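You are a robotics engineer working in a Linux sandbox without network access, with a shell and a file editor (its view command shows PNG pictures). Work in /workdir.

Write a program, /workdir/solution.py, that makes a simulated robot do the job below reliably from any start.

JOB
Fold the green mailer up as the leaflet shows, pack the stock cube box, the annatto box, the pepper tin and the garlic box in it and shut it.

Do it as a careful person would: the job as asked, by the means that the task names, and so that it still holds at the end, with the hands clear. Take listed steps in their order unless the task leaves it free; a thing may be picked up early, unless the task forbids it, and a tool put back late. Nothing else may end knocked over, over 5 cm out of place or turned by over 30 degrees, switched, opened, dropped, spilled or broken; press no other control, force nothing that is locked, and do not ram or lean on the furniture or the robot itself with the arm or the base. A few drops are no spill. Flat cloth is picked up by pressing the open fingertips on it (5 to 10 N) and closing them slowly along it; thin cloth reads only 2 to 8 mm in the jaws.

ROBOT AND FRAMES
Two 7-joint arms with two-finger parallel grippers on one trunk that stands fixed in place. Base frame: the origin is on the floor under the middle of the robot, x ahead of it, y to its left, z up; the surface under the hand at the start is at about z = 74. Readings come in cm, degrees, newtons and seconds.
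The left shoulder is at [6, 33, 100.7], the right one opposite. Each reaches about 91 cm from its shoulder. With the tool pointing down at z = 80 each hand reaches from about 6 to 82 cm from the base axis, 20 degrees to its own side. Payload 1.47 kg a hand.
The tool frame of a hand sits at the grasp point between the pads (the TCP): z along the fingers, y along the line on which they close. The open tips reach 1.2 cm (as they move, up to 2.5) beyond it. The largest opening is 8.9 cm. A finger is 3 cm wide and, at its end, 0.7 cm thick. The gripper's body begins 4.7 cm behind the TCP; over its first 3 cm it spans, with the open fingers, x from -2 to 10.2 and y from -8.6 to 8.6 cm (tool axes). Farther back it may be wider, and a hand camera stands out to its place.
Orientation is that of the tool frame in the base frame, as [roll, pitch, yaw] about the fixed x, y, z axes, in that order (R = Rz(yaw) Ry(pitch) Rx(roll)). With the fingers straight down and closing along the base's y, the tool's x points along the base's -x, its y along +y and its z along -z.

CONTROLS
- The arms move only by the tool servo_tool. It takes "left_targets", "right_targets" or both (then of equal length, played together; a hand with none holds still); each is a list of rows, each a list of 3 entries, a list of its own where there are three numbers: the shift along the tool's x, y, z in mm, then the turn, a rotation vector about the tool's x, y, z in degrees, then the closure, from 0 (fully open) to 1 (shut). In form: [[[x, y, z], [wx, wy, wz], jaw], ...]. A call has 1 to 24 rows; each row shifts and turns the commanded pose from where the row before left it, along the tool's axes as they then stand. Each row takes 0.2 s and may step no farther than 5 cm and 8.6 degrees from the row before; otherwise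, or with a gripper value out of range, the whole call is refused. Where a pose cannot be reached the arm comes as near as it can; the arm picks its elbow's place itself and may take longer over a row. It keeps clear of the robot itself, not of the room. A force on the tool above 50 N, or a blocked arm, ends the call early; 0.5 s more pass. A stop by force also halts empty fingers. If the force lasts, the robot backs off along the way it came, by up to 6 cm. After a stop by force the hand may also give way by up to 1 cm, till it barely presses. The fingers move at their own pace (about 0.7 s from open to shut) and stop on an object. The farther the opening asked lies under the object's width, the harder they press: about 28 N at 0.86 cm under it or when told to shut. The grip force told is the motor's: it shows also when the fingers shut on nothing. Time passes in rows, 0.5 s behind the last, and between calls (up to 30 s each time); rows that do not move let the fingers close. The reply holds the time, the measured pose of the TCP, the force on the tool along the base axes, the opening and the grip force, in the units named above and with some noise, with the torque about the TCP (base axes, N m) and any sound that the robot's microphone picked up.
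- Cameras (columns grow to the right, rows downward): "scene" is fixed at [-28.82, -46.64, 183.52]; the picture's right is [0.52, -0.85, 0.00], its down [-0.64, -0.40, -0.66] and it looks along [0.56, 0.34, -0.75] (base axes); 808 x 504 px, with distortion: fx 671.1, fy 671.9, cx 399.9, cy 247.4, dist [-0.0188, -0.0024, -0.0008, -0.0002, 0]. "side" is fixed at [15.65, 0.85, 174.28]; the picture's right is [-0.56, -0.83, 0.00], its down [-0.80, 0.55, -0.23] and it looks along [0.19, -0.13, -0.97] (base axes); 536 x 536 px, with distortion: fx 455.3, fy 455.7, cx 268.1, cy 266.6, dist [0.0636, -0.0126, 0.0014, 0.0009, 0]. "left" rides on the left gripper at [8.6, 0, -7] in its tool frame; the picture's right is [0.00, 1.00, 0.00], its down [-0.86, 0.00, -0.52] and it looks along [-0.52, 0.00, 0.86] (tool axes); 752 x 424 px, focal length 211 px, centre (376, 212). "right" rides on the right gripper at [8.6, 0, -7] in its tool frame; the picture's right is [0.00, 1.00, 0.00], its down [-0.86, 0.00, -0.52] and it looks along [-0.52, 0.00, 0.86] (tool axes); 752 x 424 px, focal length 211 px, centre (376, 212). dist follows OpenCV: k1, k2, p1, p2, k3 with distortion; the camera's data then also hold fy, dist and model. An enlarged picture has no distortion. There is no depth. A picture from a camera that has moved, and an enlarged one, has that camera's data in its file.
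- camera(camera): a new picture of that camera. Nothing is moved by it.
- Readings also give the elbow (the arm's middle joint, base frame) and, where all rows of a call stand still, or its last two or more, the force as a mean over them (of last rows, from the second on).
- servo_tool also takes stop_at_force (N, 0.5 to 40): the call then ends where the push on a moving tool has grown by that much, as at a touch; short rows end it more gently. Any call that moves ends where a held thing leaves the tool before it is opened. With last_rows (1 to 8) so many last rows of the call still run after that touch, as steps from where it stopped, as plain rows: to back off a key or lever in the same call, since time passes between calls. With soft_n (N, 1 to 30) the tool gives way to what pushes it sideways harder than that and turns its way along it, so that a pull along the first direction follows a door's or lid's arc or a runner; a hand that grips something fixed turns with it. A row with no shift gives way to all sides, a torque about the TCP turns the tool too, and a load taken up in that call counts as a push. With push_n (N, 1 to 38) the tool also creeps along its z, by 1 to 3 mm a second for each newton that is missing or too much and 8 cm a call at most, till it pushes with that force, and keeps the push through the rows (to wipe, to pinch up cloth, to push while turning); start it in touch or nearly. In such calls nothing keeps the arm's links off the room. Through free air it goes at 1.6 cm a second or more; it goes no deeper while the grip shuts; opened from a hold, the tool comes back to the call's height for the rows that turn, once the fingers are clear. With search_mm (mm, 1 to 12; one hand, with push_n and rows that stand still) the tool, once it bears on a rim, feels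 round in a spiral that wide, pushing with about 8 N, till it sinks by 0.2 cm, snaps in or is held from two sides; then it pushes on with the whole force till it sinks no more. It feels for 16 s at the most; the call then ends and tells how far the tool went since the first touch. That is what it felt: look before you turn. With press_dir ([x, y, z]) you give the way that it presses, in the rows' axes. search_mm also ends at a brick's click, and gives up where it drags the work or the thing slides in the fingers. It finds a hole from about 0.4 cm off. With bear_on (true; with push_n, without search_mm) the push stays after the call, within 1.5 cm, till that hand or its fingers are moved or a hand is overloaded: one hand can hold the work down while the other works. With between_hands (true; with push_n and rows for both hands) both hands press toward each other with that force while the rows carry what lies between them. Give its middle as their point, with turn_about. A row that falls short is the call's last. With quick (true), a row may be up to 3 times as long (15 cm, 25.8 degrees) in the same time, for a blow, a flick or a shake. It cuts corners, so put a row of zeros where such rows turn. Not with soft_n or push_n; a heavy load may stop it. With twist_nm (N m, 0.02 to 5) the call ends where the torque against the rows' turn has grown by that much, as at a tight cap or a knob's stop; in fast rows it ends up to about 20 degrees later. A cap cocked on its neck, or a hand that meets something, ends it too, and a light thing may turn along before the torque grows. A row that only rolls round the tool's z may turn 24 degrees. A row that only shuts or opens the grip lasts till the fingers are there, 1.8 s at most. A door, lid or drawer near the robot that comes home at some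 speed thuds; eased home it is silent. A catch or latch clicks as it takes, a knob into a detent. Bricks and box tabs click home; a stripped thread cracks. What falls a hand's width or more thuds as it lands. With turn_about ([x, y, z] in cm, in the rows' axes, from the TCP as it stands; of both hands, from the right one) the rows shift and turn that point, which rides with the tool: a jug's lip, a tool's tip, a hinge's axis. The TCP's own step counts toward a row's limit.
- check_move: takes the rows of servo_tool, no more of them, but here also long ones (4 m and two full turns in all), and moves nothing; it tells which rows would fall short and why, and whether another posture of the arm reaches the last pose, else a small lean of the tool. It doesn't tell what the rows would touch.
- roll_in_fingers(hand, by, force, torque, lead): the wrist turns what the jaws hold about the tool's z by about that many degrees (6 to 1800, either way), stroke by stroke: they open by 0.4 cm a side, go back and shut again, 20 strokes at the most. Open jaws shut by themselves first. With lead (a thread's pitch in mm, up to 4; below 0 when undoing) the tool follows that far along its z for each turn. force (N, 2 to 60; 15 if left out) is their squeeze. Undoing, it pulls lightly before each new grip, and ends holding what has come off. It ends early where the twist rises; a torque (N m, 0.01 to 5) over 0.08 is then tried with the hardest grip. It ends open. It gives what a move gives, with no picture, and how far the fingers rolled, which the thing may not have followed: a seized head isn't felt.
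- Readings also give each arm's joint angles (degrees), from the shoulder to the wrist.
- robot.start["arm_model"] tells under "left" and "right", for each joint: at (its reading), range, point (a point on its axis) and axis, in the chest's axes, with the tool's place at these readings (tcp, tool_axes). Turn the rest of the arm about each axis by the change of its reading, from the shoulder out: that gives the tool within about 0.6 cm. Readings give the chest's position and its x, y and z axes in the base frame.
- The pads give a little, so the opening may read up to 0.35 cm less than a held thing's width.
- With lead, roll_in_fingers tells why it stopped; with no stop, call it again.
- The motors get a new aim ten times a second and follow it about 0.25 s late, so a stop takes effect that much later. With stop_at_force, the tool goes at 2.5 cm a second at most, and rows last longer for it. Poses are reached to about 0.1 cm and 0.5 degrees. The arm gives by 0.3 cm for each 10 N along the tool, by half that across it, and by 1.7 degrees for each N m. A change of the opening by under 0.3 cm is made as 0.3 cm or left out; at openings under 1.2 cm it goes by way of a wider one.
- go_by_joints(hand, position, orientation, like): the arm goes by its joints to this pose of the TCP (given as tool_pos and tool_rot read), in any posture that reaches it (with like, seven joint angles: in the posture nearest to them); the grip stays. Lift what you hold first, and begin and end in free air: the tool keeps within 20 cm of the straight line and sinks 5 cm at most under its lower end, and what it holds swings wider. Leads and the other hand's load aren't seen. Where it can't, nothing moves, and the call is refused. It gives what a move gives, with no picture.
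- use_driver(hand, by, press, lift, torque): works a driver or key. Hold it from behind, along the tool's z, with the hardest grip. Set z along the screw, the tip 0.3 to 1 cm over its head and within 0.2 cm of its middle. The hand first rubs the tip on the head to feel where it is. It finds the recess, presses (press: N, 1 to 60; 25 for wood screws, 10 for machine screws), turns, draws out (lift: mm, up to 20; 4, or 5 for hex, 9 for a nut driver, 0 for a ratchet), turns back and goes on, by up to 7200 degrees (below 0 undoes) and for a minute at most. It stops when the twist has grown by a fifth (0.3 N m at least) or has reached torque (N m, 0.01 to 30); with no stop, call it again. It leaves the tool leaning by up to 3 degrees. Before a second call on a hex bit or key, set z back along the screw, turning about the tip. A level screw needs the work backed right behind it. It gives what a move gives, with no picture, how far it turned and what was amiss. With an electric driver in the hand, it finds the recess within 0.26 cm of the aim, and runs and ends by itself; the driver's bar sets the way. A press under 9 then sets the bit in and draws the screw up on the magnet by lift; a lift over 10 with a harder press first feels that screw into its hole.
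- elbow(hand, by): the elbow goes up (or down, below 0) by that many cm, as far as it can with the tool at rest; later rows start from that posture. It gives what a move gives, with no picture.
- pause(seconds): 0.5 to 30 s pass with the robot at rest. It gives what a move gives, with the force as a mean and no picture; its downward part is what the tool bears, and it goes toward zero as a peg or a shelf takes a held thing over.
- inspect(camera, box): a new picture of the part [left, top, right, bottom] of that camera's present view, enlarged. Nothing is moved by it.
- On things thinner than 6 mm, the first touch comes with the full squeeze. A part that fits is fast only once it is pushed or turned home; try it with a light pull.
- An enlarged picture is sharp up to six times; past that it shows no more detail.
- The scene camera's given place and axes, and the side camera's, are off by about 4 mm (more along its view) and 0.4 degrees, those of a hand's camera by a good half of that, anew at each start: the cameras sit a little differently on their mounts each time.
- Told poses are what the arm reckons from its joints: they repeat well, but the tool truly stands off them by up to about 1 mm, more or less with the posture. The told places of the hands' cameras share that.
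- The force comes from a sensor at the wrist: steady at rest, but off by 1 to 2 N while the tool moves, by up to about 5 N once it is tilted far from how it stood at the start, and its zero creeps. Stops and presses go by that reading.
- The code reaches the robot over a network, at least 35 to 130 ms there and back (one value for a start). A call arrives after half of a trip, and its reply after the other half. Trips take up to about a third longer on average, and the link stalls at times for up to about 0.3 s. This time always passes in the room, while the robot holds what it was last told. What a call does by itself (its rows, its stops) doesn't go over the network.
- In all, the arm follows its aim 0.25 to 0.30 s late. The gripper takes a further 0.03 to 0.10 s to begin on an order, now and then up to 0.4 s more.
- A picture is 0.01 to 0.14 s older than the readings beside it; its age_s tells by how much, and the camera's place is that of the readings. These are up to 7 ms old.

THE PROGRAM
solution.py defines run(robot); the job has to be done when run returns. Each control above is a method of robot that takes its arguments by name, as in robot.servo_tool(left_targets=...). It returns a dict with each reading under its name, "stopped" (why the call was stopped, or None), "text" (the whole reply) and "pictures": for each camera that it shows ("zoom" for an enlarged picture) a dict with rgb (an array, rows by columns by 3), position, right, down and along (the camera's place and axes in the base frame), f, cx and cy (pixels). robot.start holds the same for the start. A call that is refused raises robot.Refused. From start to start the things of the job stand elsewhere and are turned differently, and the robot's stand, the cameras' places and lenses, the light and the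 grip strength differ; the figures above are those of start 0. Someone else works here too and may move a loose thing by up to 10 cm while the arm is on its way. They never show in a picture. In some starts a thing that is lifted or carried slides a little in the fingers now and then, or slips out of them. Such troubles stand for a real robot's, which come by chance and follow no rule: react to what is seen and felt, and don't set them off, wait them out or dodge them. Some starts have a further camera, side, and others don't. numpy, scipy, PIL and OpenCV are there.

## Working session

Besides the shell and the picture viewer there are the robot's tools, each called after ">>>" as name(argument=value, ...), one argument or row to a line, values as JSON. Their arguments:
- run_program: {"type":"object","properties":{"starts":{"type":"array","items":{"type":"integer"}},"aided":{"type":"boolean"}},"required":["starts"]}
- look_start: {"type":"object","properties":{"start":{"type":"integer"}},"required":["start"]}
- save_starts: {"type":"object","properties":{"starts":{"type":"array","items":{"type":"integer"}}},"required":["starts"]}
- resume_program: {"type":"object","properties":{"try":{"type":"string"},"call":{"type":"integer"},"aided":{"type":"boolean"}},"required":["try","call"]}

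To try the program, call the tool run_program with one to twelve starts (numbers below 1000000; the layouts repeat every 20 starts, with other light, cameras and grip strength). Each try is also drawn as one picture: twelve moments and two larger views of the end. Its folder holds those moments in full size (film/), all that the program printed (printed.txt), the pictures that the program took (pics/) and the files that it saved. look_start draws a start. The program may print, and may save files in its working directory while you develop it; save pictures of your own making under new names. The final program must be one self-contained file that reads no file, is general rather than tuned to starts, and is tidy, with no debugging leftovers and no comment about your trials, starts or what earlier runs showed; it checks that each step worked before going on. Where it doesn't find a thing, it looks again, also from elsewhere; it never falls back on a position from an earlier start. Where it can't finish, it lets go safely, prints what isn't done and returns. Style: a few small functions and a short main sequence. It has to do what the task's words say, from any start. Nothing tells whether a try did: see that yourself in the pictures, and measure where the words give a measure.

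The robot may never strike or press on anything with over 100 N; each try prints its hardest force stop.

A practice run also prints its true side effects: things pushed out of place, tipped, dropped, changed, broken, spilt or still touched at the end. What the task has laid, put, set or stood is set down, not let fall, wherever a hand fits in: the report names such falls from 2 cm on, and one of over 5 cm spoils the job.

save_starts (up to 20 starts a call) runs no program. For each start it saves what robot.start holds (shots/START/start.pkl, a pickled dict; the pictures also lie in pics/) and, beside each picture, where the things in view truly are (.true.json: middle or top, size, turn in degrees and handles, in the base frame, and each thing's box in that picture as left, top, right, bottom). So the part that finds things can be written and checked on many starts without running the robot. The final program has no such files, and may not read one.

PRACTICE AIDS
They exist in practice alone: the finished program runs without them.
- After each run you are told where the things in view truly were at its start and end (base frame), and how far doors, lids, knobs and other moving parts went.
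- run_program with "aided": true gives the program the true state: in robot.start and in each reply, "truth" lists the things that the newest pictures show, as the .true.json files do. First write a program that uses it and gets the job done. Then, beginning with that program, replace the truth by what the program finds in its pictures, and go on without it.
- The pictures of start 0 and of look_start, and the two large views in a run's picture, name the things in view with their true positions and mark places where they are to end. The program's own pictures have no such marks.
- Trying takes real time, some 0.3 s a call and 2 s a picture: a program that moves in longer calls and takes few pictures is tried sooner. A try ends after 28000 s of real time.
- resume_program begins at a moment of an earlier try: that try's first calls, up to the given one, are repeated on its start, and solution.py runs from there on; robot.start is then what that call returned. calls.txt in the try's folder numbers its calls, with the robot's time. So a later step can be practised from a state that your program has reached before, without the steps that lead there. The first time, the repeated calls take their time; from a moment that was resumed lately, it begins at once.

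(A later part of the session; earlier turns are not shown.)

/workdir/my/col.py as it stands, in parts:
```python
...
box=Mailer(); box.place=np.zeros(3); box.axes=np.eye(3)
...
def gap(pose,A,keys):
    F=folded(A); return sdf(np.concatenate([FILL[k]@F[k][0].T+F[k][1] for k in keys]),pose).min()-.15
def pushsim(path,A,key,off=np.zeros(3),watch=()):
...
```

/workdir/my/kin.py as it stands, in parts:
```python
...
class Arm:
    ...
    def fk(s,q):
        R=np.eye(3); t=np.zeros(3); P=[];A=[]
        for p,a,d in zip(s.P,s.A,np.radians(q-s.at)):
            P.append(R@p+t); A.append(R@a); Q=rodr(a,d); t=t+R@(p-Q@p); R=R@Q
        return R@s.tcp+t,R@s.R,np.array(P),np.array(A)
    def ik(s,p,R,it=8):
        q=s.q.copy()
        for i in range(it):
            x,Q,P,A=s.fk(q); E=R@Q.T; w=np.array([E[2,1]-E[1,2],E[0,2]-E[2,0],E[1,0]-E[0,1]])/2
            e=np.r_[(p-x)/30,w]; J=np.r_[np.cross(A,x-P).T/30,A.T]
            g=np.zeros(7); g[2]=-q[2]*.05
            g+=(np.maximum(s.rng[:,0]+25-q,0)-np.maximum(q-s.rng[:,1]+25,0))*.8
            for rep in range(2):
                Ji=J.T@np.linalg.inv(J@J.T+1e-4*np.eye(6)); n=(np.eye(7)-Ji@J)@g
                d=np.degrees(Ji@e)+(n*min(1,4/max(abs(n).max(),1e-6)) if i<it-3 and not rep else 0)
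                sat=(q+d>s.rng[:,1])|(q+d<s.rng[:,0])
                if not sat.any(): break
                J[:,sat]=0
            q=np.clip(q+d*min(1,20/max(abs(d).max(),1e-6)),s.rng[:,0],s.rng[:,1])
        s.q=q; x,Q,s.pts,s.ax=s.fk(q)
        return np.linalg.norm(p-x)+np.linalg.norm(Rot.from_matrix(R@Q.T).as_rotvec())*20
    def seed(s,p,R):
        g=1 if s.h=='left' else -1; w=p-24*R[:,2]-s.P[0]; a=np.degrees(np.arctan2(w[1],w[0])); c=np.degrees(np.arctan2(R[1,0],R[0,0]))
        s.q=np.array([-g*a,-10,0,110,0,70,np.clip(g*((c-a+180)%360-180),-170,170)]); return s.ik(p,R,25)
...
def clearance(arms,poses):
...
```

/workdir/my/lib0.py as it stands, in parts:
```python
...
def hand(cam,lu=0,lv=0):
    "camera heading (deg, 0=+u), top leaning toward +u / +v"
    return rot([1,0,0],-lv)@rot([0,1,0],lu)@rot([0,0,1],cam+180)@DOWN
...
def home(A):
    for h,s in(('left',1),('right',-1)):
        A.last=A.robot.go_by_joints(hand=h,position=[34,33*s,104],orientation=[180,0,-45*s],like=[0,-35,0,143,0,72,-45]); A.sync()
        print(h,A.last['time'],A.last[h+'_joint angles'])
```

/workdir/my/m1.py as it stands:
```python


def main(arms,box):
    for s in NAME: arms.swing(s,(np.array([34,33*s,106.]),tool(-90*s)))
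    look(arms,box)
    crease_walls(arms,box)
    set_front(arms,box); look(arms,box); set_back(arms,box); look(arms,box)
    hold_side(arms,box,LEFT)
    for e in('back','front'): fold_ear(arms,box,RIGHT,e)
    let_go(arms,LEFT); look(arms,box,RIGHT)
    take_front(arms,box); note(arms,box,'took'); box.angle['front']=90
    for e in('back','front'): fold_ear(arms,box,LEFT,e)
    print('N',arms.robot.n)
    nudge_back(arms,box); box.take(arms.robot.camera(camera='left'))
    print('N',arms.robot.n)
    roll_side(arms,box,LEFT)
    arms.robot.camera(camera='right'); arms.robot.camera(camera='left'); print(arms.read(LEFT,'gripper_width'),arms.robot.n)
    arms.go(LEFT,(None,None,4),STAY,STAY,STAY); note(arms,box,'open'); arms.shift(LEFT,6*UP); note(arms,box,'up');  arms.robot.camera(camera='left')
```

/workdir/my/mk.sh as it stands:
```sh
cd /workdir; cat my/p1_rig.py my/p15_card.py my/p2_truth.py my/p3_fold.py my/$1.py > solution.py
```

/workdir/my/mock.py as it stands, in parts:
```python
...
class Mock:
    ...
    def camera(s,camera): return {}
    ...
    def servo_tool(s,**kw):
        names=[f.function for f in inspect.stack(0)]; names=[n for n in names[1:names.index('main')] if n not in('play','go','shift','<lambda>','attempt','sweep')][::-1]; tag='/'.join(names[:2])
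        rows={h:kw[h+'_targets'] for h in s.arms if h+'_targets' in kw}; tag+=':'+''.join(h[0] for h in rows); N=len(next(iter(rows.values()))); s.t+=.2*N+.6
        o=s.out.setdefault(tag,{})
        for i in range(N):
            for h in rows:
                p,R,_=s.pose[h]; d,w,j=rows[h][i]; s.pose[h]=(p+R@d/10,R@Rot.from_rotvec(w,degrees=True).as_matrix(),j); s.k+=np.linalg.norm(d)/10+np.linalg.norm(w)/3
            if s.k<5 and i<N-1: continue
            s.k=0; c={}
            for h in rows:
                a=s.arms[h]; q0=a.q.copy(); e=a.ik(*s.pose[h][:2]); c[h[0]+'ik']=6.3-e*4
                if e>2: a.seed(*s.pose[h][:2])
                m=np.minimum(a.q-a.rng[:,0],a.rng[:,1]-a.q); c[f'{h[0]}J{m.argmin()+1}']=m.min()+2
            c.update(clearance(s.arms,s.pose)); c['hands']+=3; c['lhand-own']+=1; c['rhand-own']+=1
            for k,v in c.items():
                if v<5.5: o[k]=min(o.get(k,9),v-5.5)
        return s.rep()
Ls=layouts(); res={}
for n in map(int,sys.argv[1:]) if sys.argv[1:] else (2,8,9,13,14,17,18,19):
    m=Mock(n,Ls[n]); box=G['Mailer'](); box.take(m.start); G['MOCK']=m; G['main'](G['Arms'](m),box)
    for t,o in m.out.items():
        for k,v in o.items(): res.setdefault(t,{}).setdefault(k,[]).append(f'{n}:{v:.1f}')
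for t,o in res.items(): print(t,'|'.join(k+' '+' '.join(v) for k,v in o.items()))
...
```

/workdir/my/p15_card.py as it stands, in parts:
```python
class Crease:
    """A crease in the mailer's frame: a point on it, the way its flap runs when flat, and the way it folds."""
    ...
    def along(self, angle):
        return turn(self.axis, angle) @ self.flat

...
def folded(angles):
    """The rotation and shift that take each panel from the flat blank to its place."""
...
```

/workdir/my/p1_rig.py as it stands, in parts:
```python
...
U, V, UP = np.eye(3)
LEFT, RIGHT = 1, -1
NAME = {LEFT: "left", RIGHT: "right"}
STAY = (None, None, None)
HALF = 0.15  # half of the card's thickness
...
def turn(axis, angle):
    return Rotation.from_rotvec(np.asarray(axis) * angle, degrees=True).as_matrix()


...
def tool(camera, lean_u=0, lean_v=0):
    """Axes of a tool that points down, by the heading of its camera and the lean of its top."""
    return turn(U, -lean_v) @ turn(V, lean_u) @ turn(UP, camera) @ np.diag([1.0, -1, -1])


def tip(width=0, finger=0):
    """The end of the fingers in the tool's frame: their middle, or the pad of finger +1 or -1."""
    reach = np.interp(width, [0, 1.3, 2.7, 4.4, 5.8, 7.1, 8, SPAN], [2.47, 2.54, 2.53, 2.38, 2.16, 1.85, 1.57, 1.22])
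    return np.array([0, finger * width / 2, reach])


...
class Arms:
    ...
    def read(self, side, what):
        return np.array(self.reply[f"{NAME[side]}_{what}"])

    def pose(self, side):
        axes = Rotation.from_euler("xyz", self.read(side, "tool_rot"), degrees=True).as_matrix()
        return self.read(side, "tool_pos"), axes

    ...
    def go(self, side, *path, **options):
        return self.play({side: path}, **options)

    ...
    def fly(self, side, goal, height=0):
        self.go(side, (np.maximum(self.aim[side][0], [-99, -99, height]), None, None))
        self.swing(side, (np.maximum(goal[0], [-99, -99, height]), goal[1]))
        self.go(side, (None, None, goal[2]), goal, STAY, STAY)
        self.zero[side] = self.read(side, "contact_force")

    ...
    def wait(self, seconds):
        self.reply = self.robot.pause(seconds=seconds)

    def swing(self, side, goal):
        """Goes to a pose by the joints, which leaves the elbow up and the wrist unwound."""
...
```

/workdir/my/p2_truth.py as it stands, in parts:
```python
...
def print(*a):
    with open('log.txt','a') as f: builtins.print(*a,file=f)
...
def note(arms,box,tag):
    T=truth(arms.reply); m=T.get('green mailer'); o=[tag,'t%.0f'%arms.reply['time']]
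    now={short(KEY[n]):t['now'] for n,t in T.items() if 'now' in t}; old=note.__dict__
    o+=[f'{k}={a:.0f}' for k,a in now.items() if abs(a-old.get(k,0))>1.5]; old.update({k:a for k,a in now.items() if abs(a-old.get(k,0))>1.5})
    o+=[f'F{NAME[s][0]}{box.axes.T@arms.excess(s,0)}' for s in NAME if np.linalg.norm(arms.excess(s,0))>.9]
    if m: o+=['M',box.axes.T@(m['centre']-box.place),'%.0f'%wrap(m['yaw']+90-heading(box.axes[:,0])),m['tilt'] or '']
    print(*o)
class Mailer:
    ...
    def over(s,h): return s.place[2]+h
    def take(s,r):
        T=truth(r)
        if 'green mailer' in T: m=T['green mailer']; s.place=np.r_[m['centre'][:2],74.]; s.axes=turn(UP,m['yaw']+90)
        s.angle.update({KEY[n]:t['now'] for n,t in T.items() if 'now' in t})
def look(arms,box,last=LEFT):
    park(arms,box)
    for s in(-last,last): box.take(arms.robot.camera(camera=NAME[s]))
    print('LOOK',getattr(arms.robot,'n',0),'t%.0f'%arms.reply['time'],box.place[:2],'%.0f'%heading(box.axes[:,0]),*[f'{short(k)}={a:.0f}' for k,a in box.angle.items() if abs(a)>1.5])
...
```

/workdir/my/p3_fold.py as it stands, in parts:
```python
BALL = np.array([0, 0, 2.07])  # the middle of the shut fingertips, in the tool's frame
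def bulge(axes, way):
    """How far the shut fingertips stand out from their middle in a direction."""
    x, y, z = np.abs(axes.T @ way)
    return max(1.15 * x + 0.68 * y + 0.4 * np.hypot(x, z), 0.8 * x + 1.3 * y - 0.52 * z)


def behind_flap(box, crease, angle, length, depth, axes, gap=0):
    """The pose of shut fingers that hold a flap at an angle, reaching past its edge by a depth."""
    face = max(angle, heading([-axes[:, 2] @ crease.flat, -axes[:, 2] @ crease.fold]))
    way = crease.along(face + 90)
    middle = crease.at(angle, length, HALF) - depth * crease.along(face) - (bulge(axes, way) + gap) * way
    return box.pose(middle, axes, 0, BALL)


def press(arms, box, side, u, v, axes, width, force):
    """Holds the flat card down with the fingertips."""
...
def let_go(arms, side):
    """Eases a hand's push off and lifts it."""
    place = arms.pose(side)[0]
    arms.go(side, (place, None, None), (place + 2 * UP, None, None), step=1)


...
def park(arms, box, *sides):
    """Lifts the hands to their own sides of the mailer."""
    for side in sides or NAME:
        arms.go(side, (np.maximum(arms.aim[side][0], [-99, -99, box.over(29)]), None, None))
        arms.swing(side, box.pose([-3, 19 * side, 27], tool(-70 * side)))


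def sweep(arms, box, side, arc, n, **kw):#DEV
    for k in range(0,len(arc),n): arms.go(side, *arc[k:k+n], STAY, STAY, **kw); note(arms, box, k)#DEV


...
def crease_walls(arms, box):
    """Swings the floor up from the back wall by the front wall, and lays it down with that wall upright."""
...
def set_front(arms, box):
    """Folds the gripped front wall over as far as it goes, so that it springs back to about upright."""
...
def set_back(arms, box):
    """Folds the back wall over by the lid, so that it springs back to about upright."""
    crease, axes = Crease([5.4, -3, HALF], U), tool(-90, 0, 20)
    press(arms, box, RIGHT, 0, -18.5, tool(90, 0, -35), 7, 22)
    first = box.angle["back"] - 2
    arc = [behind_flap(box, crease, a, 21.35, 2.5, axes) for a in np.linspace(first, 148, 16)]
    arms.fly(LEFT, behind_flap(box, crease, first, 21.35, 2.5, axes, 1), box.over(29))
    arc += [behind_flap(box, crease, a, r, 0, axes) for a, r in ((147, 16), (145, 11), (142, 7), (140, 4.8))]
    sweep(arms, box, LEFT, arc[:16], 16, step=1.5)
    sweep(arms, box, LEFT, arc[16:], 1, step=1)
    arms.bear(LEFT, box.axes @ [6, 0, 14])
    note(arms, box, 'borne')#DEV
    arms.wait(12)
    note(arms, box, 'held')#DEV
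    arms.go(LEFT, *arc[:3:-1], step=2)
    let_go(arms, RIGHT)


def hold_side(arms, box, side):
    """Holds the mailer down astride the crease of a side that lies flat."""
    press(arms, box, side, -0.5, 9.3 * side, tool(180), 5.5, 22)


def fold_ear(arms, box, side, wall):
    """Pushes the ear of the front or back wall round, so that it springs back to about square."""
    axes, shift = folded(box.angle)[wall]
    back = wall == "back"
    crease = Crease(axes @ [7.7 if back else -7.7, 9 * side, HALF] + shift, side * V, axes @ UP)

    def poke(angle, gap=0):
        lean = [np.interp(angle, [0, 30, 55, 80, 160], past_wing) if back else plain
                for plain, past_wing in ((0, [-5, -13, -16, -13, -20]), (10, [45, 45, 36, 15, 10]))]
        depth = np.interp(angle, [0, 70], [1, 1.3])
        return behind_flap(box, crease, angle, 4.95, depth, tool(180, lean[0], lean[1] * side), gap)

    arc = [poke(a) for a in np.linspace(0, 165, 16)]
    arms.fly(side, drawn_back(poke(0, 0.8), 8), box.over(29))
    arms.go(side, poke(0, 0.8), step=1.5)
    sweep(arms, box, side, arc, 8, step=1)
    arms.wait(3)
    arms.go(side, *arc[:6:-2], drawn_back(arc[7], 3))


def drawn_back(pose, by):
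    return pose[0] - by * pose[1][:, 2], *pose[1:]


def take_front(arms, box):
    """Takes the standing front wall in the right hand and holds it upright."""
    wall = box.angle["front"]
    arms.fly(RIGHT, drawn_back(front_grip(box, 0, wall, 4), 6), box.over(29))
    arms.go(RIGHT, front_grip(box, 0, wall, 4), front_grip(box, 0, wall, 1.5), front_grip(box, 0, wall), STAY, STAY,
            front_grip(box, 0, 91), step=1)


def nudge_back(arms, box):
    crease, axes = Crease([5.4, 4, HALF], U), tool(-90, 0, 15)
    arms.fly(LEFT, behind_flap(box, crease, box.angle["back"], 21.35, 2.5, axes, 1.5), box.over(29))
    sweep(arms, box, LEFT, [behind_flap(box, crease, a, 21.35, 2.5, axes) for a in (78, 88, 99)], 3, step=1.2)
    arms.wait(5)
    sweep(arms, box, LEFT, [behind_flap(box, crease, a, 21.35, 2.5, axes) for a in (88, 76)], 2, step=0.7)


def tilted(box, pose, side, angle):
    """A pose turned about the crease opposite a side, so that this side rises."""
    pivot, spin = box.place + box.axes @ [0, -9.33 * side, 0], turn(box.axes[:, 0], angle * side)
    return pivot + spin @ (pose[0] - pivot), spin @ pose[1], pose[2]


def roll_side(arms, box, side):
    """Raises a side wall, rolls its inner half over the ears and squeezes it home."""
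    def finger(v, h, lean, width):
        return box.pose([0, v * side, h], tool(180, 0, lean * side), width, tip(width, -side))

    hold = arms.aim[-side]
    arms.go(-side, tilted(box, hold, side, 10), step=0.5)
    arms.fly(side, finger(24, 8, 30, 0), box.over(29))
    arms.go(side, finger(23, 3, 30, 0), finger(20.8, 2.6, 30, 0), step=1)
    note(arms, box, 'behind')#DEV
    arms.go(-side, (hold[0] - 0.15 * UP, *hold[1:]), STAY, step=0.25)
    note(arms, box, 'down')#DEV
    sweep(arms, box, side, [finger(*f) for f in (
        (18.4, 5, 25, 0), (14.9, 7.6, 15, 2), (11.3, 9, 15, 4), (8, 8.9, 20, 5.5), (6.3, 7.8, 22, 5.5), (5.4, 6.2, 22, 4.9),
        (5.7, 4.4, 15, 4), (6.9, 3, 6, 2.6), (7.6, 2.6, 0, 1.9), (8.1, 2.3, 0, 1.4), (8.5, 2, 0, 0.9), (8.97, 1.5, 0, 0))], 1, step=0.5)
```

```bash
cd /workdir
python - <<'E'
s=open('my/kin.py').read()
s=s.replace('''    def seed(s,p,R):''','''    def track(s,p,R):
        q=s.q.copy(); steps=0
        for i in range(10):
            x,Q,P,A=s.fk(q); E=R@Q.T; w=np.array([E[2,1]-E[1,2],E[0,2]-E[2,0],E[1,0]-E[0,1]])/2
            e=np.r_[(p-x)/100,w]; J=np.r_[np.cross(A,x-P).T/100,A.T]
            if abs(e).max()<5e-4:
                g=np.maximum(s.rng[:,0]+8-q,0)-np.maximum(q-s.rng[:,1]+8,0); n=np.linalg.svd(J)[2][-1]
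                if steps==2 or abs(n@g)<1e-3: break
                q=q+6*np.sign(n@g)*n; steps+=1; continue
            d=np.degrees(J.T@np.linalg.solve(J@J.T+2e-5*np.eye(6),e)); sat=(q+d>s.rng[:,1])|(q+d<s.rng[:,0])
            if sat.any(): J[:,sat]=0; d=np.degrees(J.T@np.linalg.solve(J@J.T+2e-5*np.eye(6),e))
            q=np.clip(q+d*min(1,15/max(abs(d).max(),1e-6)),s.rng[:,0],s.rng[:,1])
        s.q=q; x,Q,s.pts,s.ax=s.fk(q)
        return np.linalg.norm(p-x)+np.linalg.norm(Rot.from_matrix(R@Q.T).as_rotvec())*20
    def seed(s,p,R):''')
s=s.replace("g+=(np.maximum(s.rng[:,0]+25-q,0)-np.maximum(q-s.rng[:,1]+25,0))*.8","g+=(np.maximum(s.rng[:,0]+15-q,0)-np.maximum(q-s.rng[:,1]+15,0))*.8")
open('my/kin.py','w').write(s)
s=open('my/mock.py').read()
s=s.replace('''            if s.k<5 and i<N-1: continue
            s.k=0; c={}
            for h in rows:
                a=s.arms[h]; q0=a.q.copy(); e=a.ik(*s.pose[h][:2]); c[h[0]+'ik']=6.3-e*4
                if e>2: a.seed(*s.pose[h][:2])
                m=np.minimum(a.q-a.rng[:,0],a.rng[:,1]-a.q); c[f'{h[0]}J{m.argmin()+1}']=m.min()+2
            c.update(clearance(s.arms,s.pose)); c['hands']+=3; c['lhand-own']+=1; c['rhand-own']+=1
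''','''            c={}
            for h in rows:
                a=s.arms[h]; e=a.track(*s.pose[h][:2]); c[h[0]+'ik']=6.3-e*4
                if e>2: a.seed(*s.pose[h][:2])
                c[h[0]+'J1']=145-abs(a.q[0]); c[h[0]+'J7']=176-abs(a.q[6]); c[h[0]+'J4']=179-a.q[3]
            if s.k>=5 or i==N-1:
                s.k=0; c.update(clearance(s.arms,s.pose)); c['hands']+=3; c['lhand-own']+=1; c['rhand-own']+=1; c['lhand-arm']+=2; c['rhand-arm']+=2
''').replace("f'{n}:{v:.1f}'","f'{n}:{-v:.0f}'").replace("(2,8,9,13,14,17,18,19)","(0,2,4,8,9,13,14,17,18,19)")
open('my/mock.py','w').write(s)
s=open('my/p3_fold.py').read()
i=s.index("    def poke(angle"); j=s.index("def drawn_back")
s=s[:i]+'''    axes = tool(-90 * side, -12 * back, 31 * side)
    arc = [behind_flap(box, crease, a, 4.95, 1.3, axes) for a in np.linspace(box.angle[f"{wall} ear", side], 157, 16)]
    start = behind_flap(box, crease, box.angle[f"{wall} ear", side], 4.95, 1, axes, 0.6)
    arms.fly(side, drawn_back(start, 6), box.over(29))
    arms.go(side, start, step=1.5)
    sweep(arms, box, side, arc, 4, step=1)
    arms.wait(8)
    arms.go(side, *arc[:6:-2], drawn_back(arc[7], 4))


'''+s[j:]
i=s.index("def roll_side")
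s=s[:i]+'''def roll_side(arms, box, side):
    """Raises a side wall, rolls its inner half over the ears and squeezes it home."""
    crease = Crease([-1.2, 9.33 * side, HALF], side * V)

    def push(angle, gap=0):
        twist, lean = np.interp(angle, [35, 80], [90, 0]), np.interp(angle, [15, 50], [30, 4])
        return behind_flap(box, crease, angle, 12.2, 2, tool(180 + twist * side, 0, lean * side), gap)

    def roll(v, h, width):
        return box.pose([-1.2, v * side, h], tool(180), width, tip(width, -side))

    hold = arms.aim[-side]
    arms.go(-side, tilted(box, hold, side, 10), step=0.5)
    arms.fly(side, push(20, 3), box.over(29))
    arms.go(side, push(20), step=1)
    note(arms, box, 'behind')#DEV
    arms.go(-side, hold, STAY, step=0.25)
    note(arms, box, 'down')#DEV
    sweep(arms, box, side, [push(a) for a in range(25, 90, 5)], 4, step=1)
    sweep(arms, box, side, [roll(*f) for f in (
        (10.6, 9.4, 3), (8, 8.9, 5), (6.3, 7.8, 5), (5.4, 6.2, 4.7), (5.7, 4.4, 3.9), (6.9, 3, 2.6), (7.6, 2.6, 1.9),
        (8.1, 2.3, 1.4), (8.5, 2, 0.9), (8.97, 1.5, 0))], 1, step=0.5)
'''
open('my/p3_fold.py','w').write(s)
open('my/m1.py','w').write('''

def main(arms,box):
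    mock=lambda **k:box.angle.update(k) if 'MOCK' in globals() else 0
    for s in NAME: arms.swing(s,(np.array([34,33*s,106.]),tool(-90*s)))
    look(arms,box)
    crease_walls(arms,box)
    set_front(arms,box); look(arms,box); mock(back=43); set_back(arms,box)
    #A
    look(arms,box); mock(back=86,front=83)
    for s in(LEFT,RIGHT):
        hold_side(arms,box,-s)
        for e in('back','front'): fold_ear(arms,box,s,e)
        let_go(arms,-s); look(arms,box,RIGHT); mock(back=76,front=76)
    #B
    take_front(arms,box); note(arms,box,'took')
    nudge_back(arms,box); box.take(arms.robot.camera(camera='left'))
    print('N',arms.robot.n)
    #C
    roll_side(arms,box,LEFT)
    arms.robot.camera(camera='right'); arms.robot.camera(camera='left'); print(arms.read(LEFT,'gripper_width'),arms.robot.n)
    arms.go(LEFT,(None,None,4),STAY,STAY,STAY); note(arms,box,'open'); arms.go(LEFT,(None,None,0),STAY,STAY,STAY)
    arms.go(RIGHT,(None,None,4),STAY,STAY,STAY); arms.go(RIGHT,drawn_back(arms.aim[RIGHT],6)); arms.robot.camera(camera='right')
    roll_side(arms,box,RIGHT)
    arms.go(RIGHT,(None,None,4),STAY,STAY,STAY); note(arms,box,'open'); arms.go(LEFT,(None,None,4),STAY,STAY,STAY); look(arms,box)
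''')
E
sh my/mk.sh m1; time python my/mock.py; cat my/col.py
```

```text
crease_walls/lift:r rhand-arm 0:3 2:5 4:3 8:3 9:5 13:3 14:4 17:3 18:4 19:5|arms 0:1 2:3 4:0 8:1 9:4 13:1 14:2 18:1 19:6|rik 18:2 19:1
crease_walls:r rhand-arm 0:1 2:3 4:1 8:1 9:4 13:1 14:3 17:1 18:1 19:4
fold_ear/fly:r rJ4 0:5|rJ1 9:27
fold_ear:r rJ4 0:1
take_front/fly:r rJ4 0:2
take_front:r rJ1 0:31 8:31
roll_side:r rJ1 0:13 8:22 17:9|arms 17:1|lhand-own 17:0|rhand-arm 17:0|rJ7 17:2
:r rJ1 0:13 8:22 17:9
look/park:r rJ1 2:30
set_back/press:r rJ1 2:21|rik 2:22
set_back/let_go:r rJ1 2:19|arms 14:1
look/park:l lJ1 4:2|lJ4 8:2 13:3|lik 13:138 17:138
fold_ear/fly:l lJ4 4:6 8:6 13:7 17:8|lik 4:49 8:141 13:150 17:172|lhand-own 4:0 8:4 13:7|arms 8:0 13:2 17:3|lJ7 8:2|lJ1 13:4 17:36
fold_ear:l lik 4:169 8:160 13:178 17:178|lhand-own 4:2 8:8 13:3|lJ1 4:4 13:15 17:34|lJ4 4:1 8:7 13:7 17:5|lJ7 8:2 13:4|arms 8:3 13:2 17:13|rhand-arm 8:2 17:3
roll_side/fly:l lJ4 4:5 8:2 13:6 17:8|lhand-own 17:3|lik 17:195|arms 17:4|rhand-arm 17:7
roll_side:l lJ4 4:2 8:5 13:5 17:1|lJ7 9:3 13:1 18:1 19:2|lik 17:186|lhand-own 17:1|rhand-arm 17:0|arms 17:1
hold_side/press:l lJ4 8:1|lJ7 18:2
let_go:l lJ4 8:1|lJ7 18:2
roll_side/fly:r rJ1 8:19
set_back:l lJ4 14:7|lhand-own 14:1|arms 14:1
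hold_side/press:r rJ7 17:2
let_go:r arms 17:12
set_back/fly:l lik 19:6
time 342.00000000000017
import sys; sys.path.insert(0,'/workdir/my')
from kin import gripper
from scipy.spatial import cKDTree
exec(open('/workdir/solution.py').read()); import builtins; print=builtins.print
def fill(o):
    g=np.stack(np.meshgrid(np.arange(o[:,0].min(),o[:,0].max(),.3),np.arange(o[:,1].min(),o[:,1].max(),.3)),-1).reshape(-1,2)
    g=[p for p in g if cv2.pointPolygonTest(o[:,:2].astype('f'),tuple(p),False)>0]
    e=[a+(b-a)*t for a,b in zip(o[:,:2],np.roll(o[:,:2],1,0)) for t in np.arange(0,1,.2/np.linalg.norm(b-a))]
    g=np.array(g+e); return np.c_[g,np.full(len(g),.15)]
FILL={k:fill(p[2]) for k,p in PANELS.items()}
box=Mailer(); box.place=np.zeros(3); box.axes=np.eye(3)
def near(pose,angles,skip=(),lim=1.3):
    F=folded(angles); f,b=[cKDTree(g@pose[1].T+pose[0]) for g in gripper(1-pose[2]/8.88)]; o={}
    for k,P in FILL.items():
        Q=P@F[k][0].T+F[k][1]; d=b.query(Q)[0].min()
        if k not in skip: d=min(d,f.query(Q)[0].min())
        if d-.15<lim: o[short(k)]=round(float(d-.15),1)
    if b.data[:,2].min()<4: o['low']=round(float(b.data[:,2].min()),1)
    return o
def sdf(P,pose):
    q=(P-pose[0])@pose[1]; w=pose[2]/2; r=tip(pose[2])[2]; x,y,z=q[:,0],abs(q[:,1]),q[:,2]
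    def bx(x,y,z,X,Y,Z,rad=0):
        d=np.stack([np.maximum(lo+rad*k-c,c-hi+rad*k) for c,(lo,hi),k in((x,X,1),(y,Y,0),(z,Z,1))]); 
        if rad: d=np.stack([np.hypot(np.maximum(d[0],0),np.maximum(d[2],0))+np.minimum(np.maximum(d[0],d[2]),0)-rad,d[1]])
        return np.linalg.norm(np.maximum(d,0),axis=0)+np.minimum(d.max(0),0)
    def seg(a,b,rad,X):
        a,b=np.array(a),np.array(b); p=np.c_[y,z]-a; t=np.clip(p@(b-a)/((b-a)@(b-a)),0,1); d=np.stack([np.linalg.norm(p-t[:,None]*(b-a),axis=1)-rad,abs(x)-X])
        return np.linalg.norm(np.maximum(d,0),axis=0)+np.minimum(d.max(0),0)
    ky,kz=np.interp(w,[0,2.2,4.44],[5.15,7.2,8.7]),np.interp(w,[0,2.2,4.44],[-3.7,-5,-7])
    return np.min([bx(x,y,z,(-1.55,1.55),(w,w+.68),(r-4.07,r),.4),bx(x,y,z,(-.8,.8),(w,w+1.3),(r-4.07,r-.92)),seg((w+1,r-4.5),(w+2.6,r-5.8),.6,1.5),seg((w+1,r-4.5),(2,-6.5),.6,1.5),seg((w+2.6,r-5.8),(ky-.6,kz),.6,.6),
        bx(x,y,z,(-2.4,2.4),(-9,5.15),(-9,-4.7)),bx(x,y,z,(-3.5,3.5),(-9,4.6),(-25,-9)),bx(x,y,z,(-5.7,0),(-9,2),(-12,-8.2)),bx(x,y,z,(7.5,10.8),(-9,1.2),(-10,-6.6)),bx(x,y,z,(0,8),(-9,1),(-14,-9))],axis=0)
def gap(pose,A,keys):
    F=folded(A); return sdf(np.concatenate([FILL[k]@F[k][0].T+F[k][1] for k in keys]),pose).min()-.15
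def pushsim(path,A,key,off=np.zeros(3),watch=()):
    A=dict(A); a=top=A.get(key,0); a0=a; o={}; tr=[]
    for i,(p,q) in enumerate(zip(path,path[1:])):
        for P in between(p,q,.25):
            P=(P[0]+off,P[1],P[2]); g=lambda b:gap(P,{**A,key:b},[key]); rest=max(a0,.66*top-15)
            if g(a)<-.03:
                ok=[b for d in range(1,40) for b in(a+d,a-d) if b<173 and g(b)>=-.03][:1]
                if not ok: o.setdefault('JAM',i)
                else: a=ok[0]
            while abs(a-rest)>2 and g(a+2*np.sign(rest-a))>=-.03: a+=2*np.sign(rest-a)
            top=max(top,a)
            for k in watch:
                d=gap(P,{**A,key:a},[k])
                if d<o.get(short(k),(.5,))[0]: o[short(k)]=(round(float(d),1),i)
        tr.append(int(a))
    return tr,o
real	0m30.908s
user	0m30.677s
sys	0m0.231s
```

```bash
cd /workdir
python - <<'E'
s=open('my/p3_fold.py').read()
i=s.index("def hold_side"); j=s.index("def drawn_back")
s=s[:i]+'''def hold_side(arms, box, side):
    """Holds the mailer down astride the crease of a side that lies flat."""
    press(arms, box, side, -1.5, 11 * side, tool(180), 6.5, 22)


def poke_ear(box, side, wall, angle, gap=0):
    """The pose that holds an ear at an angle. The back ear is hooked by one finger, to keep clear of the wing."""
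    back = wall == "back"
    axes, shift = folded(box.angle)[wall]
    crease = Crease(axes @ [7.7 if back else -7.7, 9 * side, HALF] + shift, side * V, axes @ UP)
    axes = tool(90, np.interp(angle, [40, 100], [0, -14]) if back else 5, 15 * side)
    width = back * np.interp(angle, [0, 50, 95, 115], [8.5, 3.2, 2.5, 0])
    place, axes, _ = behind_flap(box, crease, angle, 4.95, np.interp(angle, [0, 90, 150], [-0.2, 1.2, 0.3]), axes, gap)
    return place - 0.6 * width * axes[:, 1], axes, width


def fold_ear(arms, box, side, wall):
    """Pushes the ear of the front or back wall round, so that it springs back to about square."""
    first = box.angle[f"{wall} ear", side]
    arc = [poke_ear(box, side, wall, a) for a in np.linspace(first, 158, 16)]
    start = poke_ear(box, side, wall, first, 0.5)
    arms.fly(side, drawn_back(start, 10), box.over(29))
    arms.go(side, start, step=2)
    sweep(arms, box, side, arc, 4, step=1)
    arms.wait(8)
    arms.go(side, *arc[:9:-1], drawn_back(arc[10], 4))


'''+s[j:]
i=s.index("def nudge_back"); j=s.index("def tilted")
s=s[:i]+'''def nudge(arms, box, wall):
    """Pushes a wall that leans out upright."""
    way, length = (U, 21.35) if wall == "back" else (-U, 5.77)
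    crease, axes = Crease(5.4 * way + [0, -4, HALF], way), tool(150, 0, -10)
    start = behind_flap(box, crease, box.angle[wall], length, 2, axes, 1.2)
    arms.fly(RIGHT, start, box.over(29))
    sweep(arms, box, RIGHT, [behind_flap(box, crease, 98, length, 2, axes)], 3, step=1)
    arms.wait(4)
    sweep(arms, box, RIGHT, [start], 2, step=0.7)


def take_ears(arms, box):
    """Takes both right ears in the right hand."""
    arms.fly(RIGHT, box.pose([0, -9, 1], tool(180, -6), 3), box.over(29))
    arms.go(RIGHT, (None, None, 1.3), (None, None, 0), STAY, STAY)


'''+s[j:]
s=s.replace('''        twist, lean = np.interp(angle, [35, 80], [90, 0]), np.interp(angle, [15, 50], [30, 4])
        return behind_flap(box, crease, angle, 12.2, 2, tool(180 + twist * side, 0, lean * side), gap)''','''        twist, lean = np.interp(angle, [40, 80], [90, 0]), np.interp(angle, [30, 60], [15, 4])
        return behind_flap(box, crease, angle, 12.2, 2.6, tool(180 + twist * side, 0, lean * side), gap)''')
s=s.replace('''side, 10), step=0.5)
    arms.fly(side, push(20, 3), box.over(29))
    arms.go(side, push(20), step=1)''','''side, 8), step=0.5)
    arms.fly(side, push(20, 3), box.over(29))
    arms.go(side, push(20, 0.3), step=1)''')
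s=s.replace("press(arms, box, RIGHT, 0, -18.5, tool(90, 0, -35), 7, 22)","press(arms, box, RIGHT, 0, -18, turn(UP, 40) @ tool(90, 0, -15), 6, 24)")
open('my/p3_fold.py','w').write(s)
m=open('my/m1.py').read()
i=m.index("    for s in(LEFT,RIGHT):"); j=m.index("    #C")
m=m[:i]+'''    hold_side(arms,box,LEFT)
    for e in('back','front'): fold_ear(arms,box,RIGHT,e)
    park(arms,box,RIGHT); box.take(arms.robot.camera(camera='right')); mock(back=76,front=76)
    for e in('back','front'): nudge(arms,box,e)
    box.take(arms.reply); mock(back=86,front=83)
    take_ears(arms,box); note(arms,box,f'took {arms.robot.n}'); let_go(arms,LEFT)
    #B
    park(arms,box,LEFT); box.take(arms.robot.camera(camera='left'))
    for e in('back','front'): fold_ear(arms,box,LEFT,e)
    print('N',arms.robot.n)
'''+m[j:]
open('my/m1.py','w').write(m)
E
sh my/mk.sh m1; python my/mock.py 0 2 4 9 12 18 19; cat > my/t.py <<'E'
exec(open('/workdir/my/col.py').read())
for side in NAME:
  for wall in('back','front'):
    for off in([0,0,0],[.4,.4*side,0],[-.4,-.4*side,0]):
        A={'back':88,'front':83,('back ear',side):-11 if wall=='back' else 88}; box.angle.update(A); f=A.get((wall+' ear',side),0)
        arc=[poke_ear(box,side,wall,a) for a in np.linspace(f,158,16)]; st=poke_ear(box,side,wall,f,.5); top=drawn_back(st,10)
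        path=[(top[0]+15*UP,*top[1:]),top,st]+arc+arc[:9:-1]+[drawn_back(arc[10],4)]; path.append((path[-1][0]+15*UP,*path[-1][1:]))
        print(side,wall,*pushsim(path,A,(wall+' ear',side),np.array(off),['lid',('wing',side),'front','back',('front ear' if wall=='back' else 'back ear',side)]))
E
python my/t.py
```

```text
crease_walls/lift:r rhand-arm 0:3 2:5 4:3 9:5 12:3 18:4 19:5|arms 0:1 2:3 4:0 9:4 12:1 18:1 19:6|rik 18:2 19:1
crease_walls:r rhand-arm 0:1 2:3 4:1 9:4 12:1 18:1 19:4
roll_side:l lJ7 0:3 2:1 9:2 12:2 18:0 19:2|lJ4 4:3
look/park:r rJ1 2:30
fold_ear/fly:l lJ4 4:1
fold_ear:l lJ4 4:2
roll_side/fly:l lJ4 4:5
roll_side/fly:r rJ4 12:2
hold_side/press:l lJ7 18:4
nudge/fly:r rik 18:31 19:21
nudge:r rik 18:20 19:8
set_back/fly:l lik 19:6
time 344.8000000000001
1 back [-11, -11, -11, -5, 6, 17, 30, 41, 52, 65, 78, 90, 101, 112, 124, 136, 145, 158, 158, 146, 136, 124, 112, 102, 90, 90] {'Lw': (-0.3, 8), 'Lfe': (0.5, 23), 'lid': (-0.5, 18)}
1 back [-11, -11, -11, -9, 0, -10, -10, -10, -10, -10, -10, -10, -10, -10, -10, -10, -10, -10, -10, -10, -10, -10, -10, -10, -10, -10] {'Lw': (-0.5, 18), 'lid': (-0.7, 17)}
1 back [-11, -11, -11, 0, 12, 25, 40, 50, 61, 73, 84, 96, 106, 115, 125, 130, 143, 154, 154, 144, 130, 126, 116, 106, 88, 88] {'Lw': (-0.3, 7), 'Lfe': (0.4, 23), 'lid': (-0.1, 18)}
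1 front [0, 0, 0, 9, 19, 32, 42, 52, 63, 74, 84, 94, 105, 116, 125, 136, 146, 157, 157, 147, 137, 125, 117, 105, 89, 89] {'Lbe': (0.2, 13)}
1 front [0, 0, 1, 11, 22, 32, 42, 52, 61, 70, 80, 89, 98, 109, 120, 130, 139, 151, 151, 139, 131, 121, 109, 99, 85, 85] {'Lbe': (-0.2, 13), 'Lw': (0.4, 13)}
1 front [0, 0, 0, 10, 21, 31, 42, 53, 66, 77, 89, 103, 113, 123, 133, 142, 152, 164, 164, 152, 142, 134, 124, 114, 94, 94] {}
-1 back [-11, -11, -11, -5, 6, -9, -9, -9, -9, -9, -9, -9, -9, -9, -9, -9, -9, -9, -9, -9, -9, -9, -9, -9, -9, -9] {'Rw': (-0.3, 8), 'Rfe': (0.5, 23), 'lid': (-0.5, 18)}
-1 back [-11, -11, -11, -9, 0, -10, -10, -10, -10, -10, -10, -10, -10, -10, -10, -10, -10, -10, -10, -10, -10, -10, -10, -10, -10, -10] {'Rw': (-0.5, 18), 'lid': (-0.7, 18)}
-1 back [-11, -11, -11, 0, 12, 25, 38, 50, 61, 73, 84, 96, 105, 115, 125, 131, 143, 154, 154, 144, 132, 126, 116, 106, 88, 88] {'Rw': (-0.3, 7), 'Rfe': (0.4, 23), 'lid': (-0.1, 18)}
-1 front [0, 0, 0, 9, 20, 32, 42, 52, 63, 73, 84, 94, 105, 115, 126, 136, 145, 157, 157, 145, 137, 127, 115, 105, 89, 89] {'Rbe': (0.2, 13)}
-1 front [0, 0, 1, 11, 22, 32, 42, 51, 61, 70, 80, 89, 98, 109, 119, 130, 139, 151, 151, 139, 131, 119, 109, 99, 85, 85] {'Rbe': (-0.2, 13), 'Rw': (0.4, 13)}
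-1 front [0, 0, 0, 10, 21, 31, 41, 54, 65, 78, 89, 102, 113, 123, 133, 142, 153, 164, 164, 154, 142, 134, 124, 114, 94, 94] {}
```

```bash
cd /workdir; cat > my/t.py <<'E'
exec(open('/workdir/my/col.py').read())
side=1; A={'back':87,'front':83,'lid':2}; ax,sh=folded(A)['back']
for a in(-11,15,35,55,75,95,120,150):
  o=[]
  for w in(8.5,6,3.5,2):
    for lu in(0,-8,-16):
      for lv in range(0,36,3):
        cr=Crease(ax@[7.0,9,HALF]+sh,V,ax@UP); R=tool(-90,lu,lv); c=np.array([1.55,0,2.0]) if a<=95 else np.array([-1.55,0,2.0])
        at=tip(w,-1)*[0,1,1]+[c[0],0 if a<=95 else -1,-.4]; P=box.pose(cr.at(a,3.7 if a<=95 else 2.8,HALF),R,w,at)
        if gap(P,A,[('wing',1),'lid'])>.3 and gap(P,A,['front',('front ear',1),'floor',('outer',1)])>.3: break
      else: lv=99
      o.append(lv)
    o.append('|')
  print(a,*o)
E
python my/t.py
```

```text
-11 99 99 99 | 99 99 99 | 99 99 99 | 99 99 99 |
15 12 99 99 | 15 99 99 | 15 99 99 | 15 99 99 |
35 99 99 99 | 15 99 99 | 18 99 99 | 18 99 99 |
55 99 99 99 | 6 99 99 | 99 99 99 | 99 99 99 |
75 15 99 99 | 99 99 99 | 99 99 99 | 99 99 99 |
95 99 6 99 | 99 99 99 | 99 99 99 | 99 99 99 |
120 99 99 99 | 99 99 99 | 99 99 99 | 99 99 99 |
150 99 99 99 | 99 99 99 | 99 99 99 | 99 99 99 |
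```

```bash
cd /workdir; cat > my/t.py <<'E'
exec(open('/workdir/my/col.py').read())
side=1; A={'back':87,'front':83,'lid':2}; ax,sh=folded(A)['back']
for a in(-11,15,35,55,75,95,120,150):
  o=[]
  for w in(8.5,6,3.5,2):
    for lu in(0,-10,-20):
      for lv in range(0,36,3):
        cr=Crease(ax@[8,9,HALF]+sh,V,ax@UP); P=[]
        for cam in(-1,1):
          R=tool(90*cam,lu,lv); at=tip(w,cam)*[0,1,1]+[-cam*1.55*(1 if a<=95 else -.8),0 if a<=95 else cam,-.4]
          if a>95: at[0]=-cam*1.55; at[1]-=.3*cam
          P.append(box.pose(cr.at(a,3.7 if a<=95 else 4.6,HALF),R,w,at))
        if min(gap(p,A,[('wing',1),'lid']) for p in P)>.3: break
      else: lv=99
      o.append(f"{lv}{'' if gap(P[0],A,['front',('front ear',1),'floor',('outer',1)])>.2 else '*'}")
    o.append('|')
  print(a,*o)
E
python my/t.py
```

```text
-11 18 15* 0* | 27 15* 15* | 99 15 15* | 99 27 15 |
15 15 0* 3* | 15 15 3* | 15 15 15* | 27 15 15 |
35 3* 6* 0* | 18 6 3* | 18 18 6 | 18 18 6 |
55 12* 9* 0* | 12 12* 0* | 24 12 0 | 24 24 0 |
75 18 0 0* | 18 18* 0* | 30 18 0* | 33 18 0 |
95 27 0 0* | 27* 0* 0* | 27 27 0* | 99 27 0 |
120 0 0 0* | 99* 0* 0* | 99 0 0* | 99 0 0* |
150 99* 0* 0* | 99* 99* 0* | 99 99* 0* | 99 99 0* |
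```

```bash
cd /workdir; python - <<'E'
s=open('my/p3_fold.py').read()
i=s.index("    crease = Crease(axes @ [7.7 if"); j=s.index("def fold_ear")
s=s[:i]+'''    crease = Crease(axes @ [8.3 if back else -7.7, 9 * side, HALF] + shift, side * V, axes @ UP)
    axes, width = tool(90, -17 if back else 5, 16 * side), back * np.interp(angle, [0, 40, 75], [3.6, 1.8, 0])
    behind = HALF + bulge(axes, crease.along(angle + 90)) + gap
    middle = crease.at(angle, np.interp(angle, [10, 70, 150], [4.7, 3.9, 4.3]), behind)
    return box.pose(middle, axes, width, BALL + [0, 0.7 * width, 0])


'''+s[j:]
open('my/p3_fold.py','w').write(s)
E
sh my/mk.sh m1;cat > my/t.py <<'E'
exec(open('/workdir/my/col.py').read())
for side in NAME:
  for wall in('back',):
    for off in([0,0,0],[.4,.4*side,0],[-.4,-.4*side,0]):
        A={'back':88,'front':83,('back ear',side):-11 if wall=='back' else 88}; box.angle.update(A); f=A.get((wall+' ear',side),0)
        arc=[poke_ear(box,side,wall,a) for a in np.linspace(f,158,16)]; st=poke_ear(box,side,wall,f,.5); top=drawn_back(st,10)
        path=[(top[0]+15*UP,*top[1:]),top,st]+arc+arc[:9:-1]+[drawn_back(arc[10],4)]; path.append((path[-1][0]+15*UP,*path[-1][1:]))
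        print(side,wall,*pushsim(path,A,(wall+' ear',side),np.array(off),['lid',('wing',side),'front','back',('front ear' if wall=='back' else 'back ear',side)]))
E
python my/t.py
```

```text
1 back [-11, -11, -10, 4, 13, 23, 33, 61, 65, 70, 79, 90, 101, 112, 124, 135, 147, 157, 157, 147, 135, 125, 113, 101, 89, 89] {'Lw': (-0.2, 2), 'lid': (-0.3, 18)}
1 back [-11, -11, -11, -3, 5, 15, 25, 34, 58, 63, 72, 85, 96, 109, 122, 136, 148, 161, 161, 149, 137, 123, 109, 97, 93, 93] {'Lw': (-0.5, 19), 'lid': (-0.6, 18)}
1 back [-11, -10, -4, 12, 21, 31, 41, 67, 71, 77, 85, 95, 106, 116, 126, 133, 142, 155, 155, 143, 133, 127, 117, 107, 89, 89] {'Lw': (-0.6, 1), 'lid': (0.1, 18)}
-1 back [-11, -11, -10, 4, 13, 23, 33, 61, 65, 70, 79, 91, 101, 113, 124, 135, 147, 157, 157, 147, 135, 125, 113, 101, 89, 89] {'Rw': (-0.2, 2), 'lid': (-0.3, 18)}
-1 back [-11, -11, -11, -3, 5, 15, 25, 34, 58, 63, 72, 85, 96, 109, 122, 135, 147, 160, 160, 148, 136, 122, 110, 96, 92, 92] {'Rw': (-0.5, 19), 'lid': (-0.6, 17)}
-1 back [-11, -10, -4, 12, 21, 31, 41, 67, 71, 77, 85, 95, 106, 115, 126, 133, 142, 155, 155, 143, 133, 127, 115, 107, 89, 89] {'Rw': (-0.6, 1), 'lid': (0.1, 18)}
```

```bash
cd /workdir; python - <<'E'
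s=open('my/p3_fold.py').read()
s=s.replace('''    axes, width = tool(90, -17 if back else 5, 16 * side), back * np.interp(angle, [0, 40, 75], [3.6, 1.8, 0])
''','''    axes = tool(90, -18 if back else 5, np.interp(angle, [0, 70], [20, 13]) * side)
    width = back * np.interp(angle, [0, 40, 75], [3.6, 1.8, 0])
''')
s=s.replace('''    arms.fly(side, drawn_back(start, 10), box.over(29))
''','''    arms.fly(side, (start[0] + 3 * side * box.axes[:, 1], *start[1:]), box.over(29))
''')
open('my/p3_fold.py','w').write(s)
E
cat > my/from.sh <<'E'
# from.sh X: builds solution.py with main of m1 from marker #X on
cd /workdir; python - $1 <<'P'
import sys
m=open('my/m1.py').read(); i=m.index("    for s in NAME: arms.swing"); j=m.index("    #"+sys.argv[1])
open('my/m2.py','w').write(m[:i]+"    for s in NAME: box.take(arms.robot.camera(camera=NAME[s])); arms.aim[s]=(*arms.aim[s][:2],0 if arms.aim[s][2]<1.2 else arms.aim[s][2])\n"+m[j:])
P
sh my/mk.sh m2; python -c "import solution"
E
cat > my/log.sh <<'E'
cd /workdir; for d in $(ls -d runs/*|tail -${1:-1}); do echo $d; tail -n ${2:-200} $d/log.txt; done; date
E
sh my/from.sh A
```

```text
(no output)
```

>>> resume_program(
  try="040_start0",
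  call=89,
  aided=true,
)

```text
start 0: the program ran to its end; ended at 365 s after 82 calls; force stops 1, the hardest at 50 N; side effects: none; picture: runs/045_start0/film.png
truly, at the start (base frame, cm): green mailer middle [34.1, 6.5, 74.1], turned -96.0 degrees; stock cube box middle [48.9, -22.3, 75.8], turned 162.0 degrees; green mailer inside top [34.5, 6.5, 74.3], turned -96.0 degrees; annatto box middle [47.1, -29.1, 75.8], turned 155.0 degrees; pepper tin middle [43.8, -35.3, 75.8], turned 161.0 degrees; garlic box middle [42.0, -42.1, 75.8], turned 157.0 degrees; green mailer right lid wing middle [49.4, -5.4, 74.1], turned to 0.0 degrees (shut 90.0, open 0.0); green mailer right back ear middle [41.0, -5.6, 74.1], turned to 0.0 degrees (shut 90.0, open 0.0); green mailer lid middle [50.4, 4.8, 74.1], turned to -0.0 degrees (shut 90.0, open 0.0); green mailer back wall middle [42.4, 5.7, 74.1], turned to -0.0 degrees (shut 90.0, open 0.0); seasoning board middle [45.2, -32.9, 75.6], turned 159.0 degrees; green mailer tuck flap middle [58.2, 4.0, 74.1], turned to -0.0 degrees (shut 90.0, open 0.0); green mailer right outer wall middle [32.8, -5.6, 74.1], turned to -0.0 degrees (shut 90.0, open 0.0); green mailer right wall top middle [32.5, -8.9, 74.1], turned to 0.0 degrees (shut 90.0, open 0.0); green mailer left lid wing middle [51.6, 15.1, 74.1], turned to 0.0 degrees (shut 90.0, open 0.0); green mailer right inner wall middle [32.2, -12.0, 74.1], turned to 0.0 degrees (shut 90.0, open 0.0)
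truly, at the end (base frame, cm): green mailer middle [35.4, 7.0, 74.2], turned -93.0 degrees; stock cube box middle [48.9, -22.3, 75.8], turned 162.0 degrees; green mailer inside top [35.8, 7.0, 74.3], turned -93.0 degrees; annatto box middle [47.1, -29.1, 75.8], turned 155.0 degrees; pepper tin middle [43.8, -35.3, 75.8], turned 161.0 degrees; garlic box middle [42.0, -42.1, 75.8], turned 157.0 degrees; green mailer right back ear middle [38.9, -2.9, 77.5], turned to 71.4 degrees (shut 90.0, open 0.0); green mailer right outer wall middle [34.7, -5.2, 74.2], turned to 0.0 degrees (shut 90.0, open 0.0); green mailer right front ear middle [29.0, -4.0, 76.9], turned to -0.9 degrees (shut 90.0, open 0.0); green mailer front wall middle [29.7, 7.4, 77.0], turned to 83.0 degrees (shut 90.0, open 0.0); green mailer right wall top middle [34.5, -8.4, 74.2], turned to 0.0 degrees (shut 90.0, open 0.0); green mailer left inner wall middle [36.5, 25.7, 74.2], turned to 0.1 degrees (shut 90.0, open 0.0); green mailer right lid wing middle [40.6, -2.6, 85.1], turned to 56.9 degrees (shut 90.0, open 0.0); green mailer back wall middle [41.7, 6.7, 76.9], turned to 72.6 degrees (shut 90.0, open 0.0); green mailer right inner wall middle [34.3, -11.6, 74.2], turned to 0.4 degrees (shut 90.0, open 0.0); green mailer left wall top middle [36.3, 22.5, 74.1], turned to -0.0 degrees (shut 90.0, open 0.0)
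truly, parts that move: green mailer right lid wing turns from 90 (shut) to 0 (open) degrees: 0 at the start, 0 to 100.1 on the way, 56.9 at the end; green mailer right back ear turns from 90 (shut) to 0 (open) degrees: 0 at the start, -25.7 to 122.3 on the way, 71.4 at the end; green mailer lid turns from 90 (shut) to 0 (open) degrees: -0 at the start, -0.1 to 14.7 on the way, 13.4 at the end; green mailer back wall turns from 90 (shut) to 0 (open) degrees: -0 at the start, -0 to 147 on the way, 72.6 at the end; green mailer tuck flap turns from 90 (shut) to 0 (open) degrees: -0 at the start, -0 to 5.7 on the way, 1.2 at the end; green mailer right outer wall turns from 90 (shut) to 0 (open) degrees: -0 at the start, -3.4 to 0.8 on the way, 0 at the end; green mailer right wall top turns from 90 (shut) to 0 (open) degrees: 0 at the start, -0.4 to 0 on the way, 0 at the end; green mailer left lid wing turns from 90 (shut) to 0 (open) degrees: 0 at the start, -2 to 0.4 on the way, -1.3 at the end
```

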